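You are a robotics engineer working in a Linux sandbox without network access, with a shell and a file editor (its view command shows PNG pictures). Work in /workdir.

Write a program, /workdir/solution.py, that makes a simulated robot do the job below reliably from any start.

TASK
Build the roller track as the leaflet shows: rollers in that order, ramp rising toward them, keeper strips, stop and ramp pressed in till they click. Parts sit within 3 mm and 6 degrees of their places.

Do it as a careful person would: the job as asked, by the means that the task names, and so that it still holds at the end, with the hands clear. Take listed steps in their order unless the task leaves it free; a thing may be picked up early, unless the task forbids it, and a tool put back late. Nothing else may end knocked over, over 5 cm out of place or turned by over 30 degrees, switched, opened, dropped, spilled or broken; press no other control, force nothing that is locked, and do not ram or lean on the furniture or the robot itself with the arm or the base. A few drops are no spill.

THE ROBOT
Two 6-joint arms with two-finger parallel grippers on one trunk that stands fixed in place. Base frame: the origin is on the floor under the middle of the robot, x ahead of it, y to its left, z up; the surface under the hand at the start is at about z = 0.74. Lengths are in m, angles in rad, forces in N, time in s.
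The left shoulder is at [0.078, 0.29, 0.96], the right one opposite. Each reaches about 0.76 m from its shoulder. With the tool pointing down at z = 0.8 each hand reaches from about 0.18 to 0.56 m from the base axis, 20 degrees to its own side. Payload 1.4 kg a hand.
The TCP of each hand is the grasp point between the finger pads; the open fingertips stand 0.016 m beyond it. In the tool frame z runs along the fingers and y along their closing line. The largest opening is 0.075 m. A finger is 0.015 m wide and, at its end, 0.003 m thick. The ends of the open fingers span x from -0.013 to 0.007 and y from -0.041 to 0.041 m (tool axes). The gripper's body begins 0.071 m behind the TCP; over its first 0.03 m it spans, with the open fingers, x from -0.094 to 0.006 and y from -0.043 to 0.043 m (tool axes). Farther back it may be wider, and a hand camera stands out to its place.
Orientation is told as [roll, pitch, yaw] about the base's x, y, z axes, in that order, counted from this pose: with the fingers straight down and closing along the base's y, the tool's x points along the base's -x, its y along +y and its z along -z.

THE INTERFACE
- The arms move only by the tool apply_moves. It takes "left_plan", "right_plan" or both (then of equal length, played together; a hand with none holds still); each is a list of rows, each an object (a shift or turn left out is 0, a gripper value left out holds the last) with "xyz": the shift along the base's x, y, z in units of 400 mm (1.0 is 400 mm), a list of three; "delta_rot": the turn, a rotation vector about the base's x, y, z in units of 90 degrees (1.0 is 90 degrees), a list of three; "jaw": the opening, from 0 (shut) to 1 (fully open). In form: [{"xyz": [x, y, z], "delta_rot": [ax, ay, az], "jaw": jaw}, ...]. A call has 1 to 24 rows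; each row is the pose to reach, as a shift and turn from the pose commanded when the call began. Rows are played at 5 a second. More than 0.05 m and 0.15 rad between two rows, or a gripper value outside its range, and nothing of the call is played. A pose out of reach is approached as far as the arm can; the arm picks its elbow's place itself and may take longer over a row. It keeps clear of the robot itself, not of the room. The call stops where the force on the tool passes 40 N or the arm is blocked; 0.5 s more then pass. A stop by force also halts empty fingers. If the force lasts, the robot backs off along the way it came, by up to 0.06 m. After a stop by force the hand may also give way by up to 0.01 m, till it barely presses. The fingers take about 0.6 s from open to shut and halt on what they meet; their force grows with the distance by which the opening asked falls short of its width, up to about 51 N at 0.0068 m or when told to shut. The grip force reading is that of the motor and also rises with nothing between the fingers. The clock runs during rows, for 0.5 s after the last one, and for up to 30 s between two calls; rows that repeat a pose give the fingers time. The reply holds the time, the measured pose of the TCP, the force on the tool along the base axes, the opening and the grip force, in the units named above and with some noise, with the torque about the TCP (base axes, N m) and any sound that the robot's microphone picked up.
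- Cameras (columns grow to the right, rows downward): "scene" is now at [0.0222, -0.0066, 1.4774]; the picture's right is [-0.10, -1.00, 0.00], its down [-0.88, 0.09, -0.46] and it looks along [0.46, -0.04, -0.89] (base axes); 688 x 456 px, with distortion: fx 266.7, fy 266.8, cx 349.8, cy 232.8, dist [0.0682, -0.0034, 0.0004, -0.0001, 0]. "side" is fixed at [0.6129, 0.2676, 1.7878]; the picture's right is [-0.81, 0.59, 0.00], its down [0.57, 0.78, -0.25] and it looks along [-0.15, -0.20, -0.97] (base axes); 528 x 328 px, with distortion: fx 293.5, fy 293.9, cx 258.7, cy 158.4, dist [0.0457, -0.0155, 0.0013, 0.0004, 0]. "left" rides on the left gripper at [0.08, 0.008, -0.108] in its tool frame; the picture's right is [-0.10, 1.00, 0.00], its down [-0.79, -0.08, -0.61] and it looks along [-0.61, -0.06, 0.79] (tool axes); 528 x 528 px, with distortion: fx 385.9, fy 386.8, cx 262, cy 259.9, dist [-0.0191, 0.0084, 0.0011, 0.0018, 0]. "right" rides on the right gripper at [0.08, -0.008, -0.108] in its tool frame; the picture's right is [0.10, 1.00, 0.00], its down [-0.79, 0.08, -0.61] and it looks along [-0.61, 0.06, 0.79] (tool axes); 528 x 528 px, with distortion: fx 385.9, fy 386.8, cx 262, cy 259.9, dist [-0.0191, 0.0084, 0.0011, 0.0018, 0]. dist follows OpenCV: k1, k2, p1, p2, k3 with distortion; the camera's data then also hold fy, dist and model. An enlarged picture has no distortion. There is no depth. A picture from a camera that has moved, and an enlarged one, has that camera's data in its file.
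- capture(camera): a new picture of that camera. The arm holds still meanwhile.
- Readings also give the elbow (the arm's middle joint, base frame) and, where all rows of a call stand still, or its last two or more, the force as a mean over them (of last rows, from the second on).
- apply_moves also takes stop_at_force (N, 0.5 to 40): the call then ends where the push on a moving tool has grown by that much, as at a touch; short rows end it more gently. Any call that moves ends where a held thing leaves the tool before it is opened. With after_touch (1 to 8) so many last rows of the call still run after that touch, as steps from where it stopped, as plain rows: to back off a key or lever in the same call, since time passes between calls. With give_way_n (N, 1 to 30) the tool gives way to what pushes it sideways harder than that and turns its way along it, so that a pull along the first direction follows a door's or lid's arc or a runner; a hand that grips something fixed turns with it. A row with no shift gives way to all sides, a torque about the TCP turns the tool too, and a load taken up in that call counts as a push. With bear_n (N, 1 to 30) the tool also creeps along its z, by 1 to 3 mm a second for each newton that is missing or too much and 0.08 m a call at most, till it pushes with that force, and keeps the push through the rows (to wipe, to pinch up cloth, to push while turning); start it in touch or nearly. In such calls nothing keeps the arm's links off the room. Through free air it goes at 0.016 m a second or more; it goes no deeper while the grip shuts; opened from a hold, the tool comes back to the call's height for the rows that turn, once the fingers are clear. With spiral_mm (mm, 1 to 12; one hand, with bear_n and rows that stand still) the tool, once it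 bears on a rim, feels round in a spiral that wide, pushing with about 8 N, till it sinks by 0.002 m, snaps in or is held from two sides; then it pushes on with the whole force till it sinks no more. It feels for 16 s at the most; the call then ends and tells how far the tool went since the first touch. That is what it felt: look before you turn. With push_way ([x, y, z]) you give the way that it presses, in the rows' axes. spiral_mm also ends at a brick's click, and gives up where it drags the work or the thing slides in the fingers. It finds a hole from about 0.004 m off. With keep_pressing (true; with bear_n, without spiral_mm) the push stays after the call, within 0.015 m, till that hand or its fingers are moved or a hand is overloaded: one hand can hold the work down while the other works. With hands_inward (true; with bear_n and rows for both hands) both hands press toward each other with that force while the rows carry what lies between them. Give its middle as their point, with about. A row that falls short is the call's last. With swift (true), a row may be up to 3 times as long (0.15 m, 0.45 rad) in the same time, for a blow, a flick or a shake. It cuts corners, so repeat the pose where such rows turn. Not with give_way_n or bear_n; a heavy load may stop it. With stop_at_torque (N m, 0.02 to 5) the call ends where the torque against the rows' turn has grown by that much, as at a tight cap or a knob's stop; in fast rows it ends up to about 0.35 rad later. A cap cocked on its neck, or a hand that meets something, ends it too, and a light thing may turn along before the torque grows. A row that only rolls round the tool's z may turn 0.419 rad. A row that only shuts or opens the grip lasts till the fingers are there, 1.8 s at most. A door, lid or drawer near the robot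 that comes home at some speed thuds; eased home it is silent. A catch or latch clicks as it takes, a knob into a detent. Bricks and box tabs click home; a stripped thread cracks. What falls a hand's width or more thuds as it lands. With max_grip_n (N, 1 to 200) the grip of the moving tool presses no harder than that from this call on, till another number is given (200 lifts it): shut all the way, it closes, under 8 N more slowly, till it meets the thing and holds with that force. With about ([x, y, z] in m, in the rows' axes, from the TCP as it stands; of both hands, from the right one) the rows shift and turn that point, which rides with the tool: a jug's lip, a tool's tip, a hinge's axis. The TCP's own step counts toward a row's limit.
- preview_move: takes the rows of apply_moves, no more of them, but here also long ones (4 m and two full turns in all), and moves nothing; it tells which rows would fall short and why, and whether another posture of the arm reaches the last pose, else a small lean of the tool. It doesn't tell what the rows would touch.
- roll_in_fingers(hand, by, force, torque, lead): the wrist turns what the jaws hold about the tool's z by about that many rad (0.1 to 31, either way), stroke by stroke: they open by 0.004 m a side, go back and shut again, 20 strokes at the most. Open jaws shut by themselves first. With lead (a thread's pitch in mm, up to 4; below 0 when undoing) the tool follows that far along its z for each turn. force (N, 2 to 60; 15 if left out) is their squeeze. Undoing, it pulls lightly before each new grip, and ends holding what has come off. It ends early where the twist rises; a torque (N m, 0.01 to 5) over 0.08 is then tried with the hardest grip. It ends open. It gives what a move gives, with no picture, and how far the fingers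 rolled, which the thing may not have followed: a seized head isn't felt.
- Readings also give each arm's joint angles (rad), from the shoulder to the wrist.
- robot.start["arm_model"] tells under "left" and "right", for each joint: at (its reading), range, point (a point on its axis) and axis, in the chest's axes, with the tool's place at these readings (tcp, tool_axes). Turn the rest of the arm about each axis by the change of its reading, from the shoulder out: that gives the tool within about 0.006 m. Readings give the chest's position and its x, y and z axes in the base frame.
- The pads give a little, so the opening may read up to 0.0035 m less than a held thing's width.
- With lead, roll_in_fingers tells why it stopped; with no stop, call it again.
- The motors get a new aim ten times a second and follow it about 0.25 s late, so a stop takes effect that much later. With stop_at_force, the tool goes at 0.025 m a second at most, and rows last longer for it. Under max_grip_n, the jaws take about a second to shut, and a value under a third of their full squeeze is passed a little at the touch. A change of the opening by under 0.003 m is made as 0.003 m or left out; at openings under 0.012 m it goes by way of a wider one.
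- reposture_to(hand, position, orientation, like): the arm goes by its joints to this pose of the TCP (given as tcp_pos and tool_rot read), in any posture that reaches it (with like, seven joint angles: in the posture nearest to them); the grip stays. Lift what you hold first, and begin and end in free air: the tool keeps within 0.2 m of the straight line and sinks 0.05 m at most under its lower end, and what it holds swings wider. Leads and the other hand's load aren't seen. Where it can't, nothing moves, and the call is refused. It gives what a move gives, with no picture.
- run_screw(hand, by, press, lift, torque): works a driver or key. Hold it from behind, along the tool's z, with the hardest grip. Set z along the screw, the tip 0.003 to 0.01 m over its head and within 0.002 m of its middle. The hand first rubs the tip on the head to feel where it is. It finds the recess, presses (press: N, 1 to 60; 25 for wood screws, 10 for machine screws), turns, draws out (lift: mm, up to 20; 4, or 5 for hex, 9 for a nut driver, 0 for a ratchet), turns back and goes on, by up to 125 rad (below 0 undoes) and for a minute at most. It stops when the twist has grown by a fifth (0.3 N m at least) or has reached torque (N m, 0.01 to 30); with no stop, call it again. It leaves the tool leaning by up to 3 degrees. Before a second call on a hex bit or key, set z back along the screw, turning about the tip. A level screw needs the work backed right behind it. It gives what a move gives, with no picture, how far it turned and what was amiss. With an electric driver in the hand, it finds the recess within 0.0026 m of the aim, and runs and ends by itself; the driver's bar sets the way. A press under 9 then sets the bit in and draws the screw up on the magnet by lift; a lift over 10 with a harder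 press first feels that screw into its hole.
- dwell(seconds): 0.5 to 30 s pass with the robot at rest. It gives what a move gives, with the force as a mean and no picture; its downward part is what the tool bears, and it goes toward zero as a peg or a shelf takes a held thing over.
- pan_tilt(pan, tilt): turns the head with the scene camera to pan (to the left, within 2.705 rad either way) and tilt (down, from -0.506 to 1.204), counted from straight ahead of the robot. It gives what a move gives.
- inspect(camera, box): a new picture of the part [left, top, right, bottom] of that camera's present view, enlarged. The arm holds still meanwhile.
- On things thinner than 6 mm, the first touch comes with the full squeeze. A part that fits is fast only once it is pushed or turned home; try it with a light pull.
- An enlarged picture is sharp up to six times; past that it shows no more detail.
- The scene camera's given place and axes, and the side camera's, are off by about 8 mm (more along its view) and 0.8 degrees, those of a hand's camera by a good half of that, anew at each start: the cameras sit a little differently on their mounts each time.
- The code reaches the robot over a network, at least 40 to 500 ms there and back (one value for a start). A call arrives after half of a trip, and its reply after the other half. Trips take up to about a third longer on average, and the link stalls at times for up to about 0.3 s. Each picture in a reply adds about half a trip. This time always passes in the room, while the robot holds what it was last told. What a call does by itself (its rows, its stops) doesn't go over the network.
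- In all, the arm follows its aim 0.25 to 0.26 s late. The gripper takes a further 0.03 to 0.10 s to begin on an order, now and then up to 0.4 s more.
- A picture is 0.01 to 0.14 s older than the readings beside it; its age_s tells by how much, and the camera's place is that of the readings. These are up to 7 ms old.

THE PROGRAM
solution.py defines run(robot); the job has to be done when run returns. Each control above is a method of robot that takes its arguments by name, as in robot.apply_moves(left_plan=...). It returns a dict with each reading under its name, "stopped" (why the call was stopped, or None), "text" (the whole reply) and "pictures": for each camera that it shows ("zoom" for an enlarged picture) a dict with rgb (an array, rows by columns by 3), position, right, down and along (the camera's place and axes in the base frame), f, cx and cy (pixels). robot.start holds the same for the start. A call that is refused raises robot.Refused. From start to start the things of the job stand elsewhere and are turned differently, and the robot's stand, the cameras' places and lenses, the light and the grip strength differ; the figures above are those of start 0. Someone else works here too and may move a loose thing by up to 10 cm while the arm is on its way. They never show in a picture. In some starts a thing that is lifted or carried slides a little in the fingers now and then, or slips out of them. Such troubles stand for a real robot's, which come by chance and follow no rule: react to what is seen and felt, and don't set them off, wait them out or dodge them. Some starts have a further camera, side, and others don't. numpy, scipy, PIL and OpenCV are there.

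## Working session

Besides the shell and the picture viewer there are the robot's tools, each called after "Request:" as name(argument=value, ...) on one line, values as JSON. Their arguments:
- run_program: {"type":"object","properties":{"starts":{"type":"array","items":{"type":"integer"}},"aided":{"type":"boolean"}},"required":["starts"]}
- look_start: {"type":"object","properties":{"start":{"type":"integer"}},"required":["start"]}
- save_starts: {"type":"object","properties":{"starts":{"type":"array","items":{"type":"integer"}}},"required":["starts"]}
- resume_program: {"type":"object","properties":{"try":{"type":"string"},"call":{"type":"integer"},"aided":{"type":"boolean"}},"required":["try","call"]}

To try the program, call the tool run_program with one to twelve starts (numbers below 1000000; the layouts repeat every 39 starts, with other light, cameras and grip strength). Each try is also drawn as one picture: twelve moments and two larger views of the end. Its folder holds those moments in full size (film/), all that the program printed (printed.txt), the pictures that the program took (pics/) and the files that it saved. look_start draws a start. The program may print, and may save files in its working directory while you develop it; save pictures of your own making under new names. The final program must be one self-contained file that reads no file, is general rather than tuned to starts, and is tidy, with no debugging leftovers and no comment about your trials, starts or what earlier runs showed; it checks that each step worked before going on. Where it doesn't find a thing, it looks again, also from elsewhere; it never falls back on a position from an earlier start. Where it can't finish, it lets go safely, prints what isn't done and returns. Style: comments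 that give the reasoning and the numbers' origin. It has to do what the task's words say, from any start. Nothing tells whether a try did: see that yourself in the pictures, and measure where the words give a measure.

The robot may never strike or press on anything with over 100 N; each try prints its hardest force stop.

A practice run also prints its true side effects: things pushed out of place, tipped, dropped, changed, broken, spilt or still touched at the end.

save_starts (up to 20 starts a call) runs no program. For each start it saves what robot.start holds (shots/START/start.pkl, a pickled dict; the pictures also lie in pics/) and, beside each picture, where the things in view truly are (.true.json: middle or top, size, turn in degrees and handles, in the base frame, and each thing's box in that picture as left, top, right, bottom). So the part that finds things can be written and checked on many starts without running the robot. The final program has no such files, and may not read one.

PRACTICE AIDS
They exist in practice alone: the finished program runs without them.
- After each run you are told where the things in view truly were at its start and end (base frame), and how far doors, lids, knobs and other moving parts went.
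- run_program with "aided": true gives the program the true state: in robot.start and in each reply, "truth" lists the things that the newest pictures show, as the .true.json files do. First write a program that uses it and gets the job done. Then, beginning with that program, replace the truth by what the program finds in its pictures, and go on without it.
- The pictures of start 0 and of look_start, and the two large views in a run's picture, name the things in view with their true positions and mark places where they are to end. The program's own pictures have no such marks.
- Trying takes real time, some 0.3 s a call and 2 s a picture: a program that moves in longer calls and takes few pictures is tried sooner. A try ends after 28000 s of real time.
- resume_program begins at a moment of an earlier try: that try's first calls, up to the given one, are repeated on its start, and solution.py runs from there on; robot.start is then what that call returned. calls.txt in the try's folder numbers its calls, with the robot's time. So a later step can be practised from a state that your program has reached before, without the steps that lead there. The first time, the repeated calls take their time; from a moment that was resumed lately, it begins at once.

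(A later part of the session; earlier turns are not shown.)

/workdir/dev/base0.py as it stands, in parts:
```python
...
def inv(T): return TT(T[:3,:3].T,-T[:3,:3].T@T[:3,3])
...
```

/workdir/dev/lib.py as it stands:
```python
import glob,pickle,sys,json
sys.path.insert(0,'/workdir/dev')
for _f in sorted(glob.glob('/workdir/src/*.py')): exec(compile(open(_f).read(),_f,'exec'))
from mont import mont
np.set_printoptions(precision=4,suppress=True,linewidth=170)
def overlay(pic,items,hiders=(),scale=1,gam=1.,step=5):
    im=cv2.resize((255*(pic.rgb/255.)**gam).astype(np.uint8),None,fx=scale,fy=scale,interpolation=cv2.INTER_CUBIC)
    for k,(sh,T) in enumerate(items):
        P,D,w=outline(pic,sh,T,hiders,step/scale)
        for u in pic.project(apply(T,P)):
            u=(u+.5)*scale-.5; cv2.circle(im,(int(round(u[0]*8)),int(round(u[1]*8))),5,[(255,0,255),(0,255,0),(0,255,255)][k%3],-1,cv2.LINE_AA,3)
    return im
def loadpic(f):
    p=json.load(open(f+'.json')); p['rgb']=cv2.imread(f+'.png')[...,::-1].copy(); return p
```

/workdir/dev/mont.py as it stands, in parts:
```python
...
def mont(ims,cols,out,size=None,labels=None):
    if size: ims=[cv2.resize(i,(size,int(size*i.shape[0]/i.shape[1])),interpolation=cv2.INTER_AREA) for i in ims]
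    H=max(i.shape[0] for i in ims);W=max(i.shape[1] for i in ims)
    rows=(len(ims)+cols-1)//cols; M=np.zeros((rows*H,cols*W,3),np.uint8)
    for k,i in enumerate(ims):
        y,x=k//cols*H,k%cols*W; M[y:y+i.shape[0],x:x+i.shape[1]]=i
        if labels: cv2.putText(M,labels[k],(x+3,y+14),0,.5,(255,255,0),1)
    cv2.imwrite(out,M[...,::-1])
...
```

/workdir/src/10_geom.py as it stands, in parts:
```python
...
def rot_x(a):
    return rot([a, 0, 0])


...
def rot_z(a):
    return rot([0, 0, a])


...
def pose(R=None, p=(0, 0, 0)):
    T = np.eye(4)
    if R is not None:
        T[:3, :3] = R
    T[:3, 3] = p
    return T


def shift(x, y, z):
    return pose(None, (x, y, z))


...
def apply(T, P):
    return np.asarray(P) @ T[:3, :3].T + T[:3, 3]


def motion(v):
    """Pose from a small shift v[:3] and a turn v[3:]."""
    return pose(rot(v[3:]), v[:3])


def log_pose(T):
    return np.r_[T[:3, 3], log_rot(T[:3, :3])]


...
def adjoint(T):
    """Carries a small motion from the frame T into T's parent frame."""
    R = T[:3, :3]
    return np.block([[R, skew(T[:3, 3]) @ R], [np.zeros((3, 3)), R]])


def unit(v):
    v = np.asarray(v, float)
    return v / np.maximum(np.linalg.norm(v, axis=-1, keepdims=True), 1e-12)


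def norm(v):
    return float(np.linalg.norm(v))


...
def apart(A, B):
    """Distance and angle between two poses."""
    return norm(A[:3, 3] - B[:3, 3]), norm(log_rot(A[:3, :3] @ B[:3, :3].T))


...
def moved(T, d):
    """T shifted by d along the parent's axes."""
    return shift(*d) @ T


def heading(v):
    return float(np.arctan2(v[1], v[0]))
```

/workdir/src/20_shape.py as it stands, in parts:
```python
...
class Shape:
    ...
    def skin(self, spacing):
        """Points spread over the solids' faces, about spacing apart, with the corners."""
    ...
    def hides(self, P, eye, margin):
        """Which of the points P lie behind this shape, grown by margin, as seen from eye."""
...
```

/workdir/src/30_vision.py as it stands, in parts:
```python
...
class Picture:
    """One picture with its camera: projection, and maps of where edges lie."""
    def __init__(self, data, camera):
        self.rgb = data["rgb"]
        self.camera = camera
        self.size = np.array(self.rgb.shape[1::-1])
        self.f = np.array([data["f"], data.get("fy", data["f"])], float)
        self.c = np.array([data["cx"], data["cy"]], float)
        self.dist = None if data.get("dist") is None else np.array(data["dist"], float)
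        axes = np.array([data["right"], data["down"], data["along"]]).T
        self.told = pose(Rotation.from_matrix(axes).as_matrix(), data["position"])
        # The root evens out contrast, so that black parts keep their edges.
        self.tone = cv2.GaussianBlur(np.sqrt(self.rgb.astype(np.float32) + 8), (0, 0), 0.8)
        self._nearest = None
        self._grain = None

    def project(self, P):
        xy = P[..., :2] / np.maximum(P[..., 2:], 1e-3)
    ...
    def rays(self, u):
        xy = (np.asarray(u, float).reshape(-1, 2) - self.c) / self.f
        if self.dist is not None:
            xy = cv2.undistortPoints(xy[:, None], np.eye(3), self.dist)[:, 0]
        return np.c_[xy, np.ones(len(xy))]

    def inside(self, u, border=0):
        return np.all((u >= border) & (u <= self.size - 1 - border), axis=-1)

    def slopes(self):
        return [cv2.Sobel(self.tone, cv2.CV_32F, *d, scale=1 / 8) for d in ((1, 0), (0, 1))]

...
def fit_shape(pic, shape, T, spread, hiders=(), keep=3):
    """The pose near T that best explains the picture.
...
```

```bash
cd /workdir
python3 - <<'E'
s=open('src/30_vision.py').read()
s=s.replace('''        self._nearest = None
        self._grain = None

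''','''        self.at = self.told  # the camera's pose as it is believed to be
        self._nearest = self._grain = self._paints = None

''')
s=s.replace('''    def slopes(self):''','''    def pixels(self, P):
        """Where points of the base frame show."""
        return self.project(apply(inv(self.at), P))

    def ground(self, u, z):
        """The points at height z that the pixels u show."""
        ray = self.rays(u) @ self.at[:3, :3].T
        return self.at[:3, 3] + ray * (z - self.at[2, 3]) / ray[:, 2:]

    def paint(self, name):
        """Mask of one of the colours on the bench; the limits lie midway between their hues."""
        if self._paints is None:
            blurred = cv2.GaussianBlur(self.rgb, (0, 0), 1.0).astype(np.float32) / 255
            h, s, v = cv2.split(cv2.cvtColor(blurred, cv2.COLOR_RGB2HSV))
            h = (h + 40) % 360 - 40
            green = (h > 130) & (h < 205) & (s > 0.15)
            mat = green & (v > 0.12)
            mat_s, mat_v = (np.median(s[mat]), np.median(v[mat])) if mat.mean() > 0.02 else (0.3, 0.4)
            green &= s > 0.62 * mat_s
            vivid = (s > 0.45) & (v > 0.35 * mat_v)
            self._paints = {
                "mat": green & (v > 0.42 * mat_v), "red": vivid & (h < 9), "orange": vivid & (h >= 9) & (h < 36),
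                "yellow": vivid & (h >= 36) & (h < 70), "blue": vivid & (h > 207) & (h < 240),
                "white": ~green & (s < 0.4) & (v > 1.15 * mat_v),
                "black": (v < 0.42 * mat_v) | (~green & ~vivid & (v <= 1.15 * mat_v))}
        return self._paints[name]

    def slopes(self):''')
open('src/30_vision.py','w').write(s)
E
cat > src/40_things.py <<'E'

# ---------------------------------------------------------------- the things on the bench

def resting(shape, down):
    """Pose of a shape that lies on the plane z = 0 with its direction `down` downward, centred."""
    down = unit(down)
    axis = np.cross(down, -UP)
    R = rot(unit(axis) * np.arccos(-down[2])) if norm(axis) > 1e-6 else rot_x(np.pi * (down[2] > 0))
    P = shape.hull @ R.T
    return pose(R, -np.r_[(P.min(0) + P.max(0))[:2] / 2, P[:, 2].min()])


class Kind:
    """downs: the directions in the part's frame that can point down when it rests.
    twin: the turn that leaves it looking the same."""

    def __init__(self, name, shape, paints, downs=((0, 0, -1),), twin=None):
        self.name, self.shape, self.paints, self.twin = name, shape, paints, twin
        self.rests = [resting(shape, d) for d in downs]
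        self.middle = (shape.hull.min(0) + shape.hull.max(0)) / 2
        self.skin = shape.skin(0.003)
        self.round = shape is ROLLER


HALF_TURN = pose(rot_z(np.pi))
SIX_WAYS = [(0, 0, -1), (-1, 0, 0), (1, 0, 0), (0, 1, 0), (0, -1, 0)]
ROLLERS = {paint: Kind(paint + " roller", ROLLER, [paint], twin=HALF_TURN) for paint in ("blue", "red", "white")}
# A lying strip rests on its head's side and its web's edge: 4 mm over 30 mm.
KEEPER = Kind("keeper strip", STRIP, ["orange"], [(0, 0, -1), (0, -30, -4), (0, 0, 1)], HALF_TURN)
CARTON_STOP = Kind("stop", STOP, ["yellow", "black"], [(0, 0, -1), (-1, 0, 0.03)] + SIX_WAYS[2:] + [(0, 0, 1)])
ENTRY_RAMP = Kind("ramp", RAMP, ["black"], SIX_WAYS + [(11.3, 0, 29.2)])
TRACK = Kind("channel", CHANNEL, ["white"])
ROLLER_RACK = Kind("rack", RACK, ["black"])
STRIP_HOLDER = Kind("holder", HOLDER, ["black"])


class Thing:
    """A thing and its pose in the base frame. seat: its place in the channel's frame, once there."""

    def __init__(self, kind, T, score=0.0):
        self.kind, self.shape, self.T, self.score = kind, kind.shape, T, score
        self.seat = None

    @property
    def middle(self):
        return apply(self.T, self.kind.middle)


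def hiders_in(pic, things, margin=0.5 * MM):
    back = inv(pic.at)
    return [(t.shape, back @ t.T, margin) for t in things]


def painted(pic, kind, T, hiders):
    """The share of what shows of a part at T (camera's frame) that has its colour, and how much shows."""
    P = kind.skin[::3]
    eye = inv(T)[:3, 3]
    C = apply(T, P[~kind.shape.hides(P, eye, -0.3 * MM)])
    count = len(C)
    C = C[(C[:, 2] > 0.03) & pic.inside(pic.project(C), 1)]
    for other, at, margin in hiders:
        back = inv(at)
        C = C[~other.hides(apply(back, C), back[:3, 3], margin + 0.5 * MM)]
    if len(C) < 8:
        return 0.0, 0.0
    u = pic.project(C)
    u = np.round(u + unit(pic.project(apply(T, kind.middle)) - u) * 1.5).astype(int).clip(0, pic.size - 1)
    hit = np.any([pic.paint(p)[u[:, 1], u[:, 0]] for p in kind.paints], axis=0)
    return float(hit.mean()), len(C) / count


def play(kind, T, shift_sd, turn_sd, axes=np.eye(3)):
    """Spread for a part at T that may be off along and about `axes`, turning about its middle."""
    frame = pose(T[:3, :3].T @ axes, kind.middle)
    spread = adjoint(frame) * np.r_[np.broadcast_to(shift_sd, 3), np.broadcast_to(turn_sd, 3)]
    if kind.round:
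        spread[4] = 0  # a roller's spin doesn't show
    return spread


def silhouette(pic, shape, T, canvas, value=1):
    """Paint a shape at T (base frame) into a canvas of the picture's size."""
    for V in shape.corners:
        u = np.round(pic.pixels(apply(T, V)) * 8).astype(np.int32)
        cv2.fillConvexPoly(canvas, cv2.convexHull(u), value, shift=3)
    return canvas
E
cat > src/45_survey.py <<'E'

# ---------------------------------------------------------------- the view from above

VIEW_X, VIEW_Y = (0.10, 0.92), (-0.78, 0.78)  # the bench, as far as it matters to the arms
COARSE = 4  # mm to a pixel in the first search for things


def top_view(pictures):
    """Joins pictures of the scene camera into one that looks straight down, 1 mm to a pixel."""
    eye = pictures[0].told[:3, 3]
    axes = np.array([[0.0, -1, 0], [-1, 0, 0], [0, 0, -1]])
    f, cx, cy = (eye[2] - TABLE) / MM, (VIEW_Y[1] - eye[1]) / MM, (VIEW_X[1] - eye[0]) / MM
    size = (round(np.ptp(VIEW_Y) / MM), round(np.ptp(VIEW_X) / MM))
    total, weights = 0, 1e-9
    for pic in pictures:
        K = np.array([[pic.f[0], 0, pic.c[0]], [0, pic.f[1], pic.c[1]], [0, 0, 1]])
        H = K @ pic.told[:3, :3].T @ axes @ np.linalg.inv([[f, 0, cx], [0, f, cy], [0, 0, 1]])
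        x, y = [np.minimum(np.arange(n), np.arange(n)[::-1]).clip(0, 25) / 25 for n in pic.size]
        rgb, weight = pic.rgb, np.outer(y, x).astype(np.float32)
        if pic.dist is not None:  # the whole view only fills in where no enlarged one lies
            rgb, weight = cv2.undistort(rgb, K, pic.dist), weight * 1e-3
        rgb, weight = [cv2.warpPerspective(a, H, size, flags=cv2.WARP_INVERSE_MAP | how)
                       for a, how in ((rgb, cv2.INTER_CUBIC), (weight, cv2.INTER_LINEAR))]
        total, weights = total + rgb * weight[..., None], weights + weight[..., None]
    return Picture({"rgb": (total / weights + 0.5).astype(np.uint8), "f": f, "cx": cx, "cy": cy, "position": eye,
                    "right": axes[0], "down": axes[1], "along": axes[2]}, "scene")


def disc(width):
    return cv2.getStructuringElement(cv2.MORPH_ELLIPSE, (width, width))


def bench_area(view):
    """Mask of the open mat, and the outline of what stands at its far side (the two cards)."""
    mat = cv2.morphologyEx(view.paint("mat").astype(np.uint8), cv2.MORPH_OPEN, disc(9))
    outer = max(cv2.findContours(mat, cv2.RETR_EXTERNAL, cv2.CHAIN_APPROX_SIMPLE)[0], key=cv2.contourArea)
    area = cv2.fillConvexPoly(np.zeros_like(mat), cv2.convexHull(outer), 1)
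    paper = cv2.morphologyEx(view.paint("white").astype(np.uint8) & area, cv2.MORPH_OPEN, disc(7))
    cards = []
    for c in cv2.findContours(paper, cv2.RETR_EXTERNAL, cv2.CHAIN_APPROX_SIMPLE)[0]:
        x, y, w, h = cv2.boundingRect(c)
        if y < 10 and w > 100:  # they reach out of the view at the top
            cards.append(cv2.convexHull(c)[:, 0])
            cv2.fillConvexPoly(area, cards[-1], 0)
    return cv2.erode(area, disc(7)), cards


def best_boxes(weight, length, width, count, step):
    """Middles (pixels) and headings of the boxes of that size (mm) with the highest mean weight."""
    small = cv2.resize(weight.astype(np.float32), None, fx=1 / COARSE, fy=1 / COARSE, interpolation=cv2.INTER_AREA)
    r = int(np.hypot(length, width) / 2 / COARSE) + 1
    down, right = np.mgrid[-r:r + 1, -r:r + 1] * COARSE
    yaws = np.arange(0, np.pi, step)
    scores = []
    for a in yaws:
        along, across = down * np.cos(a) + right * np.sin(a), right * np.cos(a) - down * np.sin(a)
        kernel = np.prod([np.clip((n / 2 - np.abs(d)) / COARSE + 0.5, 0, 1)
                          for n, d in ((length, along), (width, across))], axis=0)
        scores.append(cv2.filter2D(small, -1, (kernel / kernel.sum()).astype(np.float32), borderType=cv2.BORDER_CONSTANT))
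    best, which = np.max(scores, axis=0), np.argmax(scores, axis=0)
    found = []
    for _ in range(count):
        row, col = np.unravel_index(best.argmax(), best.shape)
        if best[row, col] > 0.15:
            found.append(((np.array([col, row]) + 0.5) * COARSE - 0.5, yaws[which[row, col]], best[row, col]))
        cv2.circle(best, (int(col), int(row)), int(0.8 * min(length, 60) / COARSE), 0, -1)
    return found


def cover(view, things, grow):
    mask = np.zeros(view.rgb.shape[:2], np.uint8)
    for t in things:
        silhouette(view, t.shape, t.T, mask)
    return cv2.dilate(mask, disc(2 * grow + 1)) > 0


def find_fixture(view, kind, weight, depth_known):
    """A big flat thing (channel, rack or holder) where the weight is highest, with its fit."""
    length, width, height = np.ptp(kind.shape.hull, axis=0)
    fits = []
    for u, yaw, _ in best_boxes(weight, length / MM, width / MM, 2, 2.5 * DEG if kind is TRACK else 5 * DEG):
        p = view.ground(u, TABLE + height / 3)[0]
        for a in (yaw, yaw + np.pi)[:2 if kind is TRACK else 1]:
            T = pose(rot_z(a), [p[0], p[1], TABLE])
            spread = np.diag([0.008, 0.006, 0, 0, 0, 0.03])
            if not depth_known:  # the camera's place is off by some 10 mm along its view, and by 0.8 degrees
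                spread[:3, 2] = T[:3, :3].T @ unit(p - view.at[:3, 3]) * 0.012
                spread[3, 3] = spread[4, 4] = 0.8 * DEG
            fit = fit_shape(view, kind.shape, inv(view.at) @ T, spread)
            merit = fit.share
            if kind is TRACK:  # the yellow label lies at the stop's end
                label = np.round(view.project(apply(fit.T, box(-195, -85, 2, 13, 3, 3) * MM))).astype(np.int32)
                patch = cv2.fillConvexPoly(np.zeros(weight.shape, np.uint8), cv2.convexHull(label), 1) > 0
                merit += 0.3 * view.paint("yellow")[patch].sum() / max(patch.sum(), 1)
            fits.append((merit, fit))
    fit = max(fits, key=lambda f: f[0], default=(0, None))[1]
    return fit if fit and fit.share > 0.3 else None


def level_camera(view, fits):
    """The camera's height and lean that put all these fitted things flat on the mat."""
    at = view.at
    for _ in range(2):
        H, g = np.diag(np.array([0.012, 0.8 * DEG, 0.8 * DEG]) ** -2), np.zeros(3)
        about = shift(*at[:3, 3])
        for fit in fits:
            T = at @ fit.T
            flat = pose(rot_z(heading(T[:3, 0])), [T[0, 3], T[1, 3], TABLE])
            # Floor of the error: a model that is 0.3 % too big looks 2 mm too near.
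            doubt = np.linalg.inv(fit.info + np.eye(6))[2:5, 2:5] + np.diag([0.001, 0.1 * DEG, 0.1 * DEG]) ** 2
            J = adjoint(inv(flat) @ about)[2:5, 2:5]
            H += J.T @ np.linalg.solve(doubt, J)
            g -= J.T @ np.linalg.solve(doubt, log_pose(inv(flat) @ T)[2:5])
        at = about @ motion(np.r_[0, 0, np.linalg.solve(H, g), 0]) @ inv(about) @ at
    return at


def find_fixtures(view, area):
    """Channel, racks and holders; sets the view's camera right on the way."""
    def share(*names):
        return np.any([view.paint(n) for n in names], axis=0) & (area > 0)

    mat, orange = view.paint("mat"), share("orange")
    weights = {TRACK: share("white") + 0.6 * share("yellow") + 0.3 * share("black") - 0.5 * mat,
               ROLLER_RACK: share("black", "red", "blue") + 0.8 * share("white") + 0.3 * orange - 1.0 * mat,
               STRIP_HOLDER: share("black") + 0.5 * orange - 1.0 * mat}
    found = []
    for kind in (TRACK, ROLLER_RACK, ROLLER_RACK, STRIP_HOLDER, STRIP_HOLDER):
        taken = cover(view, [Thing(k, view.at @ f.T) for k, f in found], 5)
        fit = find_fixture(view, kind, np.where(taken, -1, weights[kind]), False)
        if fit:
            found.append((kind, fit))
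    view.at = level_camera(view, [fit for _, fit in found])
    things = []
    for kind, fit in found:
        T = view.at @ fit.T
        p = view.ground(view.project(fit.T[:3, 3]), TABLE)[0]
        T = inv(view.at) @ pose(rot_z(heading(T[:3, 0])), p)
        fit = fit_shape(view, kind.shape, T, np.diag([0.0015, 0.0015, 0, 0, 0, 0.005]))
        things.append(Thing(kind, view.at @ fit.T, fit.share))
    return things


def judge(pic, kind, fit, hiders):
    """How well a fit explains the picture, from 0 to 1: by its edges and by its colour."""
    return fit.share * painted(pic, kind, fit.T, hiders)[0] ** 2 - 0.002 * fit.strain


def stances(view, kind, u, yaw, mask, keep):
    """The ways to lie, round the pixel u, whose silhouettes best match the mask."""
    r = int(np.ptp(kind.shape.hull, axis=0).max() / MM * 0.75) + 12
    origin = np.round(u).astype(int) - r
    patch = cv2.getRectSubPix(mask.astype(np.float32), (2 * r + 1, 2 * r + 1), tuple((origin + r).astype(float)))
    patch = cv2.resize(patch, None, fx=0.5, fy=0.5, interpolation=cv2.INTER_AREA)
    yaws = yaw + np.array([0, np.pi]) if kind is KEEPER else np.arange(0, np.pi * (1 if kind.round else 2), 10 * DEG)
    ranked = []
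    for rest in kind.rests:
        high = apply(rest, kind.middle)[2]
        for a in yaws:
            T = pose(rot_z(a), view.ground(u, TABLE + high)[0] - high * UP) @ rest
            outline_px = (view.pixels(apply(T, kind.shape.hull)) - origin) / 2 - 5
            shape = np.zeros(np.array(patch.shape) - 10, np.uint8)
            cv2.fillConvexPoly(shape, cv2.convexHull(np.round(outline_px * 8).astype(np.int32)), 1, shift=3)
            rim = cv2.dilate(shape, disc(5)) - shape
            match = cv2.matchTemplate(patch, (shape - 0.5 * rim).astype(np.float32), cv2.TM_CCORR)
            _, top, _, (col, row) = cv2.minMaxLoc(match)
            # Pixels of the colour that are explained count for, those claimed without it against.
            ranked.append((2 * top - shape.sum(), moved(T, np.array([5 - row, 5 - col, 0]) * 2 * MM)))
    ranked.sort(key=lambda s: -s[0])
    best = []
    for _, T in ranked:
        if len(best) < keep and all(apart(T, other)[1] > 25 * DEG for other in best):
            best.append(T)
    return best


def find_part(view, kind, mask, known):
    """The best match for a part among the pixels of the mask, or None."""
    length, width = {KEEPER: (200, 30), CARTON_STOP: (55, 45)}.get(kind, (38, 38))
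    best = None
    for u, yaw, weight in best_boxes(mask, length, width, 3, 3 * DEG if kind is KEEPER else 30 * DEG):
        if best and (best.score > 0.5 or weight < 0.4):
            break
        near = [t for t in known if t.shape.gap(apply(inv(t.T), view.ground(u, TABLE + 0.02)))[0] < length * MM]
        hiders = hiders_in(view, near, -1 * MM)
        for T in stances(view, kind, u, yaw, mask, 2 if kind.round else 8):
            # Next to other things it may lie on them: raised, and tipped.
            loose = 1.0 if near else 0.15
            T = moved(T, 0.002 * loose * unit(view.at[:3, 3] - T[:3, 3]))
            spread = play(kind, T, 0.003, [7 * DEG * loose, 7 * DEG * loose, 4 * DEG])
            if kind is KEEPER:
                along = rot_z(heading(T[:3, 0]))
                spread = play(kind, T, 0.004, [6 * DEG * loose, 1.5 * DEG * loose, 2 * DEG], along)
            spread[:, 2] = np.r_[T[:3, :3].T @ unit(view.at[:3, 3] - T[:3, 3]) * 0.004 * loose, 0, 0, 0]
            fit = fit_shape(view, kind.shape, inv(view.at) @ T, spread, hiders, keep=2)
            score = judge(view, kind, fit, hiders)
            if best is None or score > best.score:
                best = Thing(kind, view.at @ fit.T, score)
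    return best if best and best.score > 0.25 else None


def find_parts(view, area, kinds, known):
    """Looks for one part of each of the kinds listed, outside of the known things."""
    found = []
    for kind in kinds:
        things = known + found
        alike = [t for t in things if kind.paints[0] in t.kind.paints or t.kind is TRACK and kind is CARTON_STOP]
        if kind is ENTRY_RAMP:  # shadows and the channel's grooves are dark too
            alike = things
        mask = view.paint(kind.paints[0]) & (area > 0) & ~cover(view, alike, 1)
        if kind is CARTON_STOP:  # its pad belongs to it
            mask = cv2.morphologyEx(mask.astype(np.uint8), cv2.MORPH_CLOSE, disc(23)) > 0
        part = find_part(view, kind, mask, things)
        if part:
            found.append(part)
    return found
E
cat > dev/t_survey.py <<'E'
exec(open('/workdir/dev/layouts.py').read().split("if __name__")[0])
ALL=[KEEPER]*4+[ROLLERS['blue']]+[ROLLERS['red']]*2+[ROLLERS['white']]*5+[CARTON_STOP,ENTRY_RAMP]
NM={'track channel':'channel','plain roller':'white roller','brake roller':'red roller','entry roller':'blue roller','keeper strip':'keeper strip','carton stop':'stop','entry ramp':'ramp'}
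ims=[]
for s in [int(a) for a in sys.argv[1:]]:
    L=pickle.load(open(f'runs/009_start{s}/log.pkl','rb')); t0=time.time()
    view=top_view([Picture(l['pic'],'scene') for l in L[:7]]); area,cards=bench_area(view); t1=time.time()
    fx=find_fixtures(view,area); t2=time.time(); parts=find_parts(view,area,ALL,fx); t3=time.time()
    print('== start',s,'t %.1f %.1f %.1f'%(t1-t0,t2-t1,t3-t2),'cards',len(cards),'fix',[(t.kind.name,round(t.score,2)) for t in fx],'parts',len(parts))
    tr=[t for t in things(s) if t['name'] in NM]; pairs=[]
    for t in [fx[0]]+parts:
        c=[u for u in tr if NM[u['name']]==t.kind.name]
        if c:
            u=min(c,key=lambda u:norm(t.middle-u['centre']))
            if norm(t.middle-u['centre'])<.05: pairs.append((t,u)); continue
        print('   unmatched',t.kind.name,t.middle,round(t.score,2))
    A=np.array([t.middle for t,u in pairs]);B=np.array([u['centre'] for t,u in pairs]); a=(A-A.mean(0))[:,:2]@[1,1j]; b=(B-B.mean(0))[:,:2]@[1,1j]; ang=np.angle((b*a.conj()).sum())
    E=(A-A.mean(0))@rot_z(ang).T-(B-B.mean(0)); E[:,2]=A[:,2]-B[:,2]
    for (t,u),e in zip(pairs,E):
        tilt=np.degrees(np.arccos(t.T[2,2])); 
        if not t.kind.round or norm(e)>.002 or t.score<.4: print('   %-13s sc %.2f err'%(t.kind.name,t.score),np.round(e*1e3,1),'tilt %.0f/%d'%(tilt,u['tilt']),'xaxis',np.round(t.T[:3,0],2),'yaw %.0f/%d'%(np.degrees(heading(t.T[:3,1])+ang)-90 if t.kind is not KEEPER else np.degrees(heading(t.T[:3,0])+ang),u['yaw']))
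    im=overlay(view,[(t.shape,inv(view.at)@t.T) for t in fx+parts],gam=.7,step=4); im[area==0]//=2; ims.append(im[:,150:1450])
mont(ims,2 if len(ims)>2 else 1,'/tmp/m.png',800 if len(ims)>2 else None)
E
python3 dev/t_survey.py 1 29
```

```text
== start 1 t 0.2 2.0 2.2 cards 2 fix [('channel', np.float64(0.62)), ('rack', np.float64(0.69)), ('rack', np.float64(0.68)), ('holder', np.float64(0.63)), ('holder', np.float64(0.69))] parts 14
   channel       sc 0.62 err [-1.1  1.6  0. ] tilt 0/0 xaxis [-0.07 -1.   -0.  ] yaw -95/-94
   keeper strip  sc 0.92 err [-1.8  0.5  4.3] tilt 2/0 xaxis [-0.08  1.   -0.03] yaw 94/-85
   keeper strip  sc 0.94 err [ 3.1 -3.   2. ] tilt 75/74 xaxis [-0.95 -0.31 -0.03] yaw -162/-163
   keeper strip  sc 0.90 err [ 5.8  0.7 -1.2] tilt 84/82 xaxis [-0.46 -0.89 -0.  ] yaw -118/-119
   keeper strip  sc 0.94 err [-2.1  1.3  4.4] tilt 2/0 xaxis [ 0.01 -1.    0.  ] yaw -90/-90
   blue roller   sc 0.72 err [-2.1  2.   2.7] tilt 1/11 xaxis [1.   0.02 0.  ] yaw 1/0
   red roller    sc 0.85 err [ 4.1 -5.9 -0.8] tilt 3/11 xaxis [-1.    0.04  0.  ] yaw -182/0
   red roller    sc 0.83 err [-1.1 -2.3  2.1] tilt 2/11 xaxis [ 1.   -0.02  0.  ] yaw -1/0
   white roller  sc 0.61 err [-3.3 -0.5  3.6] tilt 3/11 xaxis [-1.    0.02  0.  ] yaw -181/0
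   white roller  sc 0.67 err [-2.7  2.   2.4] tilt 1/11 xaxis [-1.   -0.01 -0.  ] yaw -180/0
   white roller  sc 0.51 err [-0.1  2.8  1.2] tilt 1/11 xaxis [-1.   -0.01 -0.  ] yaw -180/0
   white roller  sc 0.50 err [ 3.5  5.6 -1.8] tilt 5/11 xaxis [1.   0.08 0.  ] yaw 4/0
   white roller  sc 0.45 err [ 2.4 -6.5 -0.7] tilt 9/11 xaxis [-0.99  0.11  0.  ] yaw -187/0
   stop          sc 0.95 err [-2.4 -0.2  0.7] tilt 92/92 xaxis [ 0.04 -0.01 -1.  ] yaw -178/-178
   ramp          sc 0.87 err [-2.3  1.9  0.2] tilt 93/90 xaxis [-0.02  0.05  1.  ] yaw -80/-79
== start 29 t 0.2 1.9 2.5 cards 2 fix [('channel', np.float64(0.67)), ('rack', np.float64(0.64)), ('rack', np.float64(0.57)), ('holder', np.float64(0.61)), ('holder', np.float64(0.63))] parts 14
   channel       sc 0.67 err [-0.3  1.1  0. ] tilt 0/0 xaxis [ 0.13 -0.99  0.  ] yaw -83/-83
   keeper strip  sc 0.88 err [ 5.3  3.5 -5. ] tilt 78/74 xaxis [-1.   -0.06 -0.01] yaw -177/-176
   keeper strip  sc 0.89 err [ 0.7 -0.8  2.1] tilt 2/0 xaxis [ 0.02  1.   -0.02] yaw 89/-90
   keeper strip  sc 0.92 err [-0.5  2.4 -3.3] tilt 84/82 xaxis [-0.16 -0.99 -0.02] yaw -99/-100
   keeper strip  sc 0.49 err [ 1.5 -1.2  1.9] tilt 2/0 xaxis [ 0.02  1.   -0.03] yaw 89/-90
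   blue roller   sc 0.54 err [-3.2  0.2  4.8] tilt 0/11 xaxis [-1. -0.  0.] yaw -180/0
   red roller    sc 0.73 err [ 4.2 -6.1 -2. ] tilt 2/11 xaxis [-1.    0.04  0.  ] yaw -182/0
   red roller    sc 0.74 err [ 0.8 -4.1 -1. ] tilt 2/11 xaxis [ 1.   -0.02  0.  ] yaw -1/0
   white roller  sc 0.57 err [-3.5  0.4  4.7] tilt 1/11 xaxis [-1.   -0.01 -0.  ] yaw -180/0
   white roller  sc 0.51 err [ 1.7  3.9 -1.2] tilt 5/11 xaxis [ 1.    0.06 -0.  ] yaw 3/0
   white roller  sc 0.53 err [ 0.4 -3.3  1.1] tilt 2/11 xaxis [ 1.   -0.01  0.  ] yaw -1/0
   white roller  sc 0.48 err [1.5 3.6 0.1] tilt 5/11 xaxis [ 1.    0.07 -0.  ] yaw 4/0
   white roller  sc 0.46 err [-3.1 -0.1  4.1] tilt 2/11 xaxis [ 1.   -0.01  0.  ] yaw -1/0
   stop          sc 0.88 err [-1.4 -0.3  0.5] tilt 92/92 xaxis [ 0.03 -0.01 -1.  ] yaw -184/177
   ramp          sc 0.93 err [-4.2  0.7  7.6] tilt 88/90 xaxis [-0.03 -0.    1.  ] yaw -176/-176
```

View /tmp/m.png

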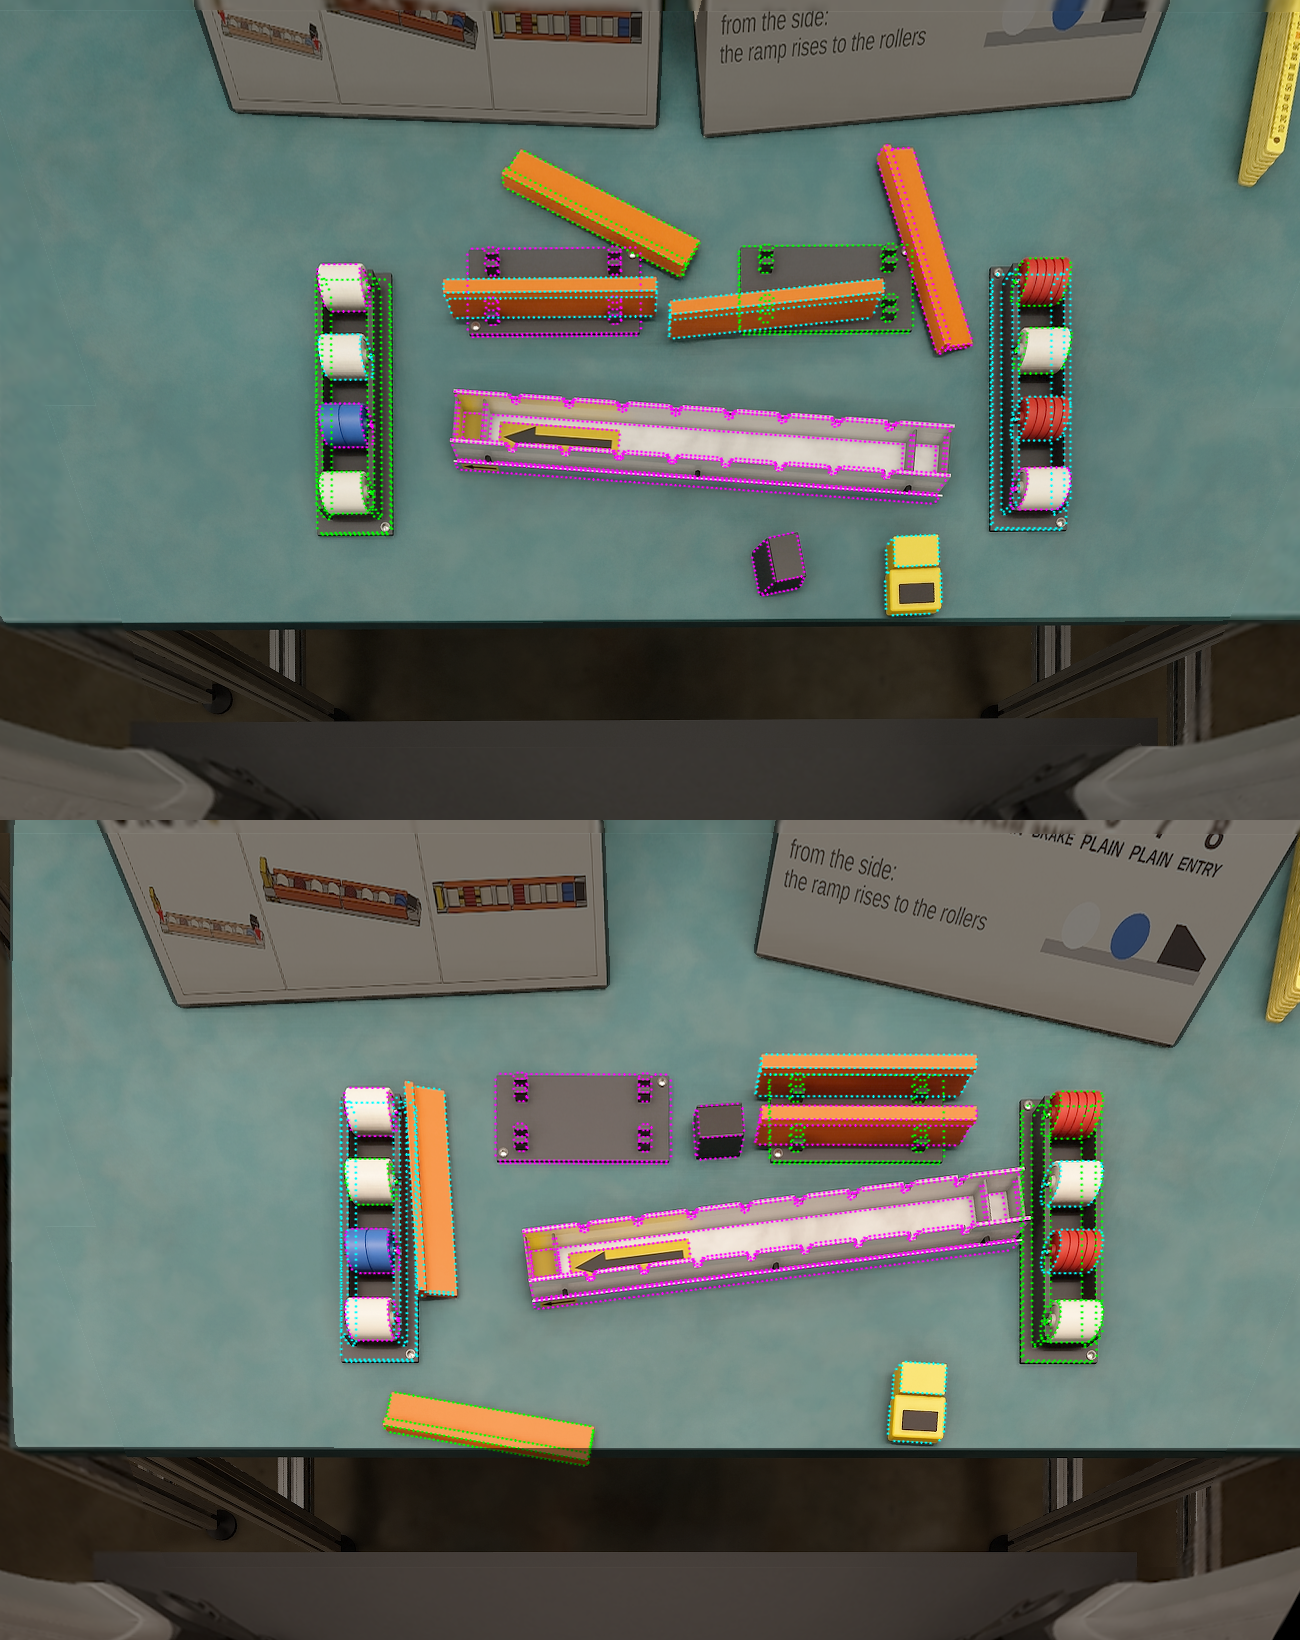

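```bash
cd /workdir && ls . src dev && wc -l src/*
```

```text
.:
dev
pics
runs
shots
solution.py
src
start0

dev:
base0.py
cal.pkl
ch.pkl
e1.py
e2.py
e3.py
e4.py
e5.py
ef.py
errmodel.py
f_finger.py
f_parts.py
f_rack.py
fitdim.py
kin0.py
layouts.py
lib.py
mont.py
summ.py
t.py
t_survey.py

src:
10_geom.py
15_arm.py
20_shape.py
25_parts.py
30_vision.py
40_things.py
45_survey.py
  109 src/10_geom.py
   43 src/15_arm.py
  101 src/20_shape.py
  126 src/25_parts.py
  251 src/30_vision.py
   86 src/40_things.py
  216 src/45_survey.py
  932 total
```

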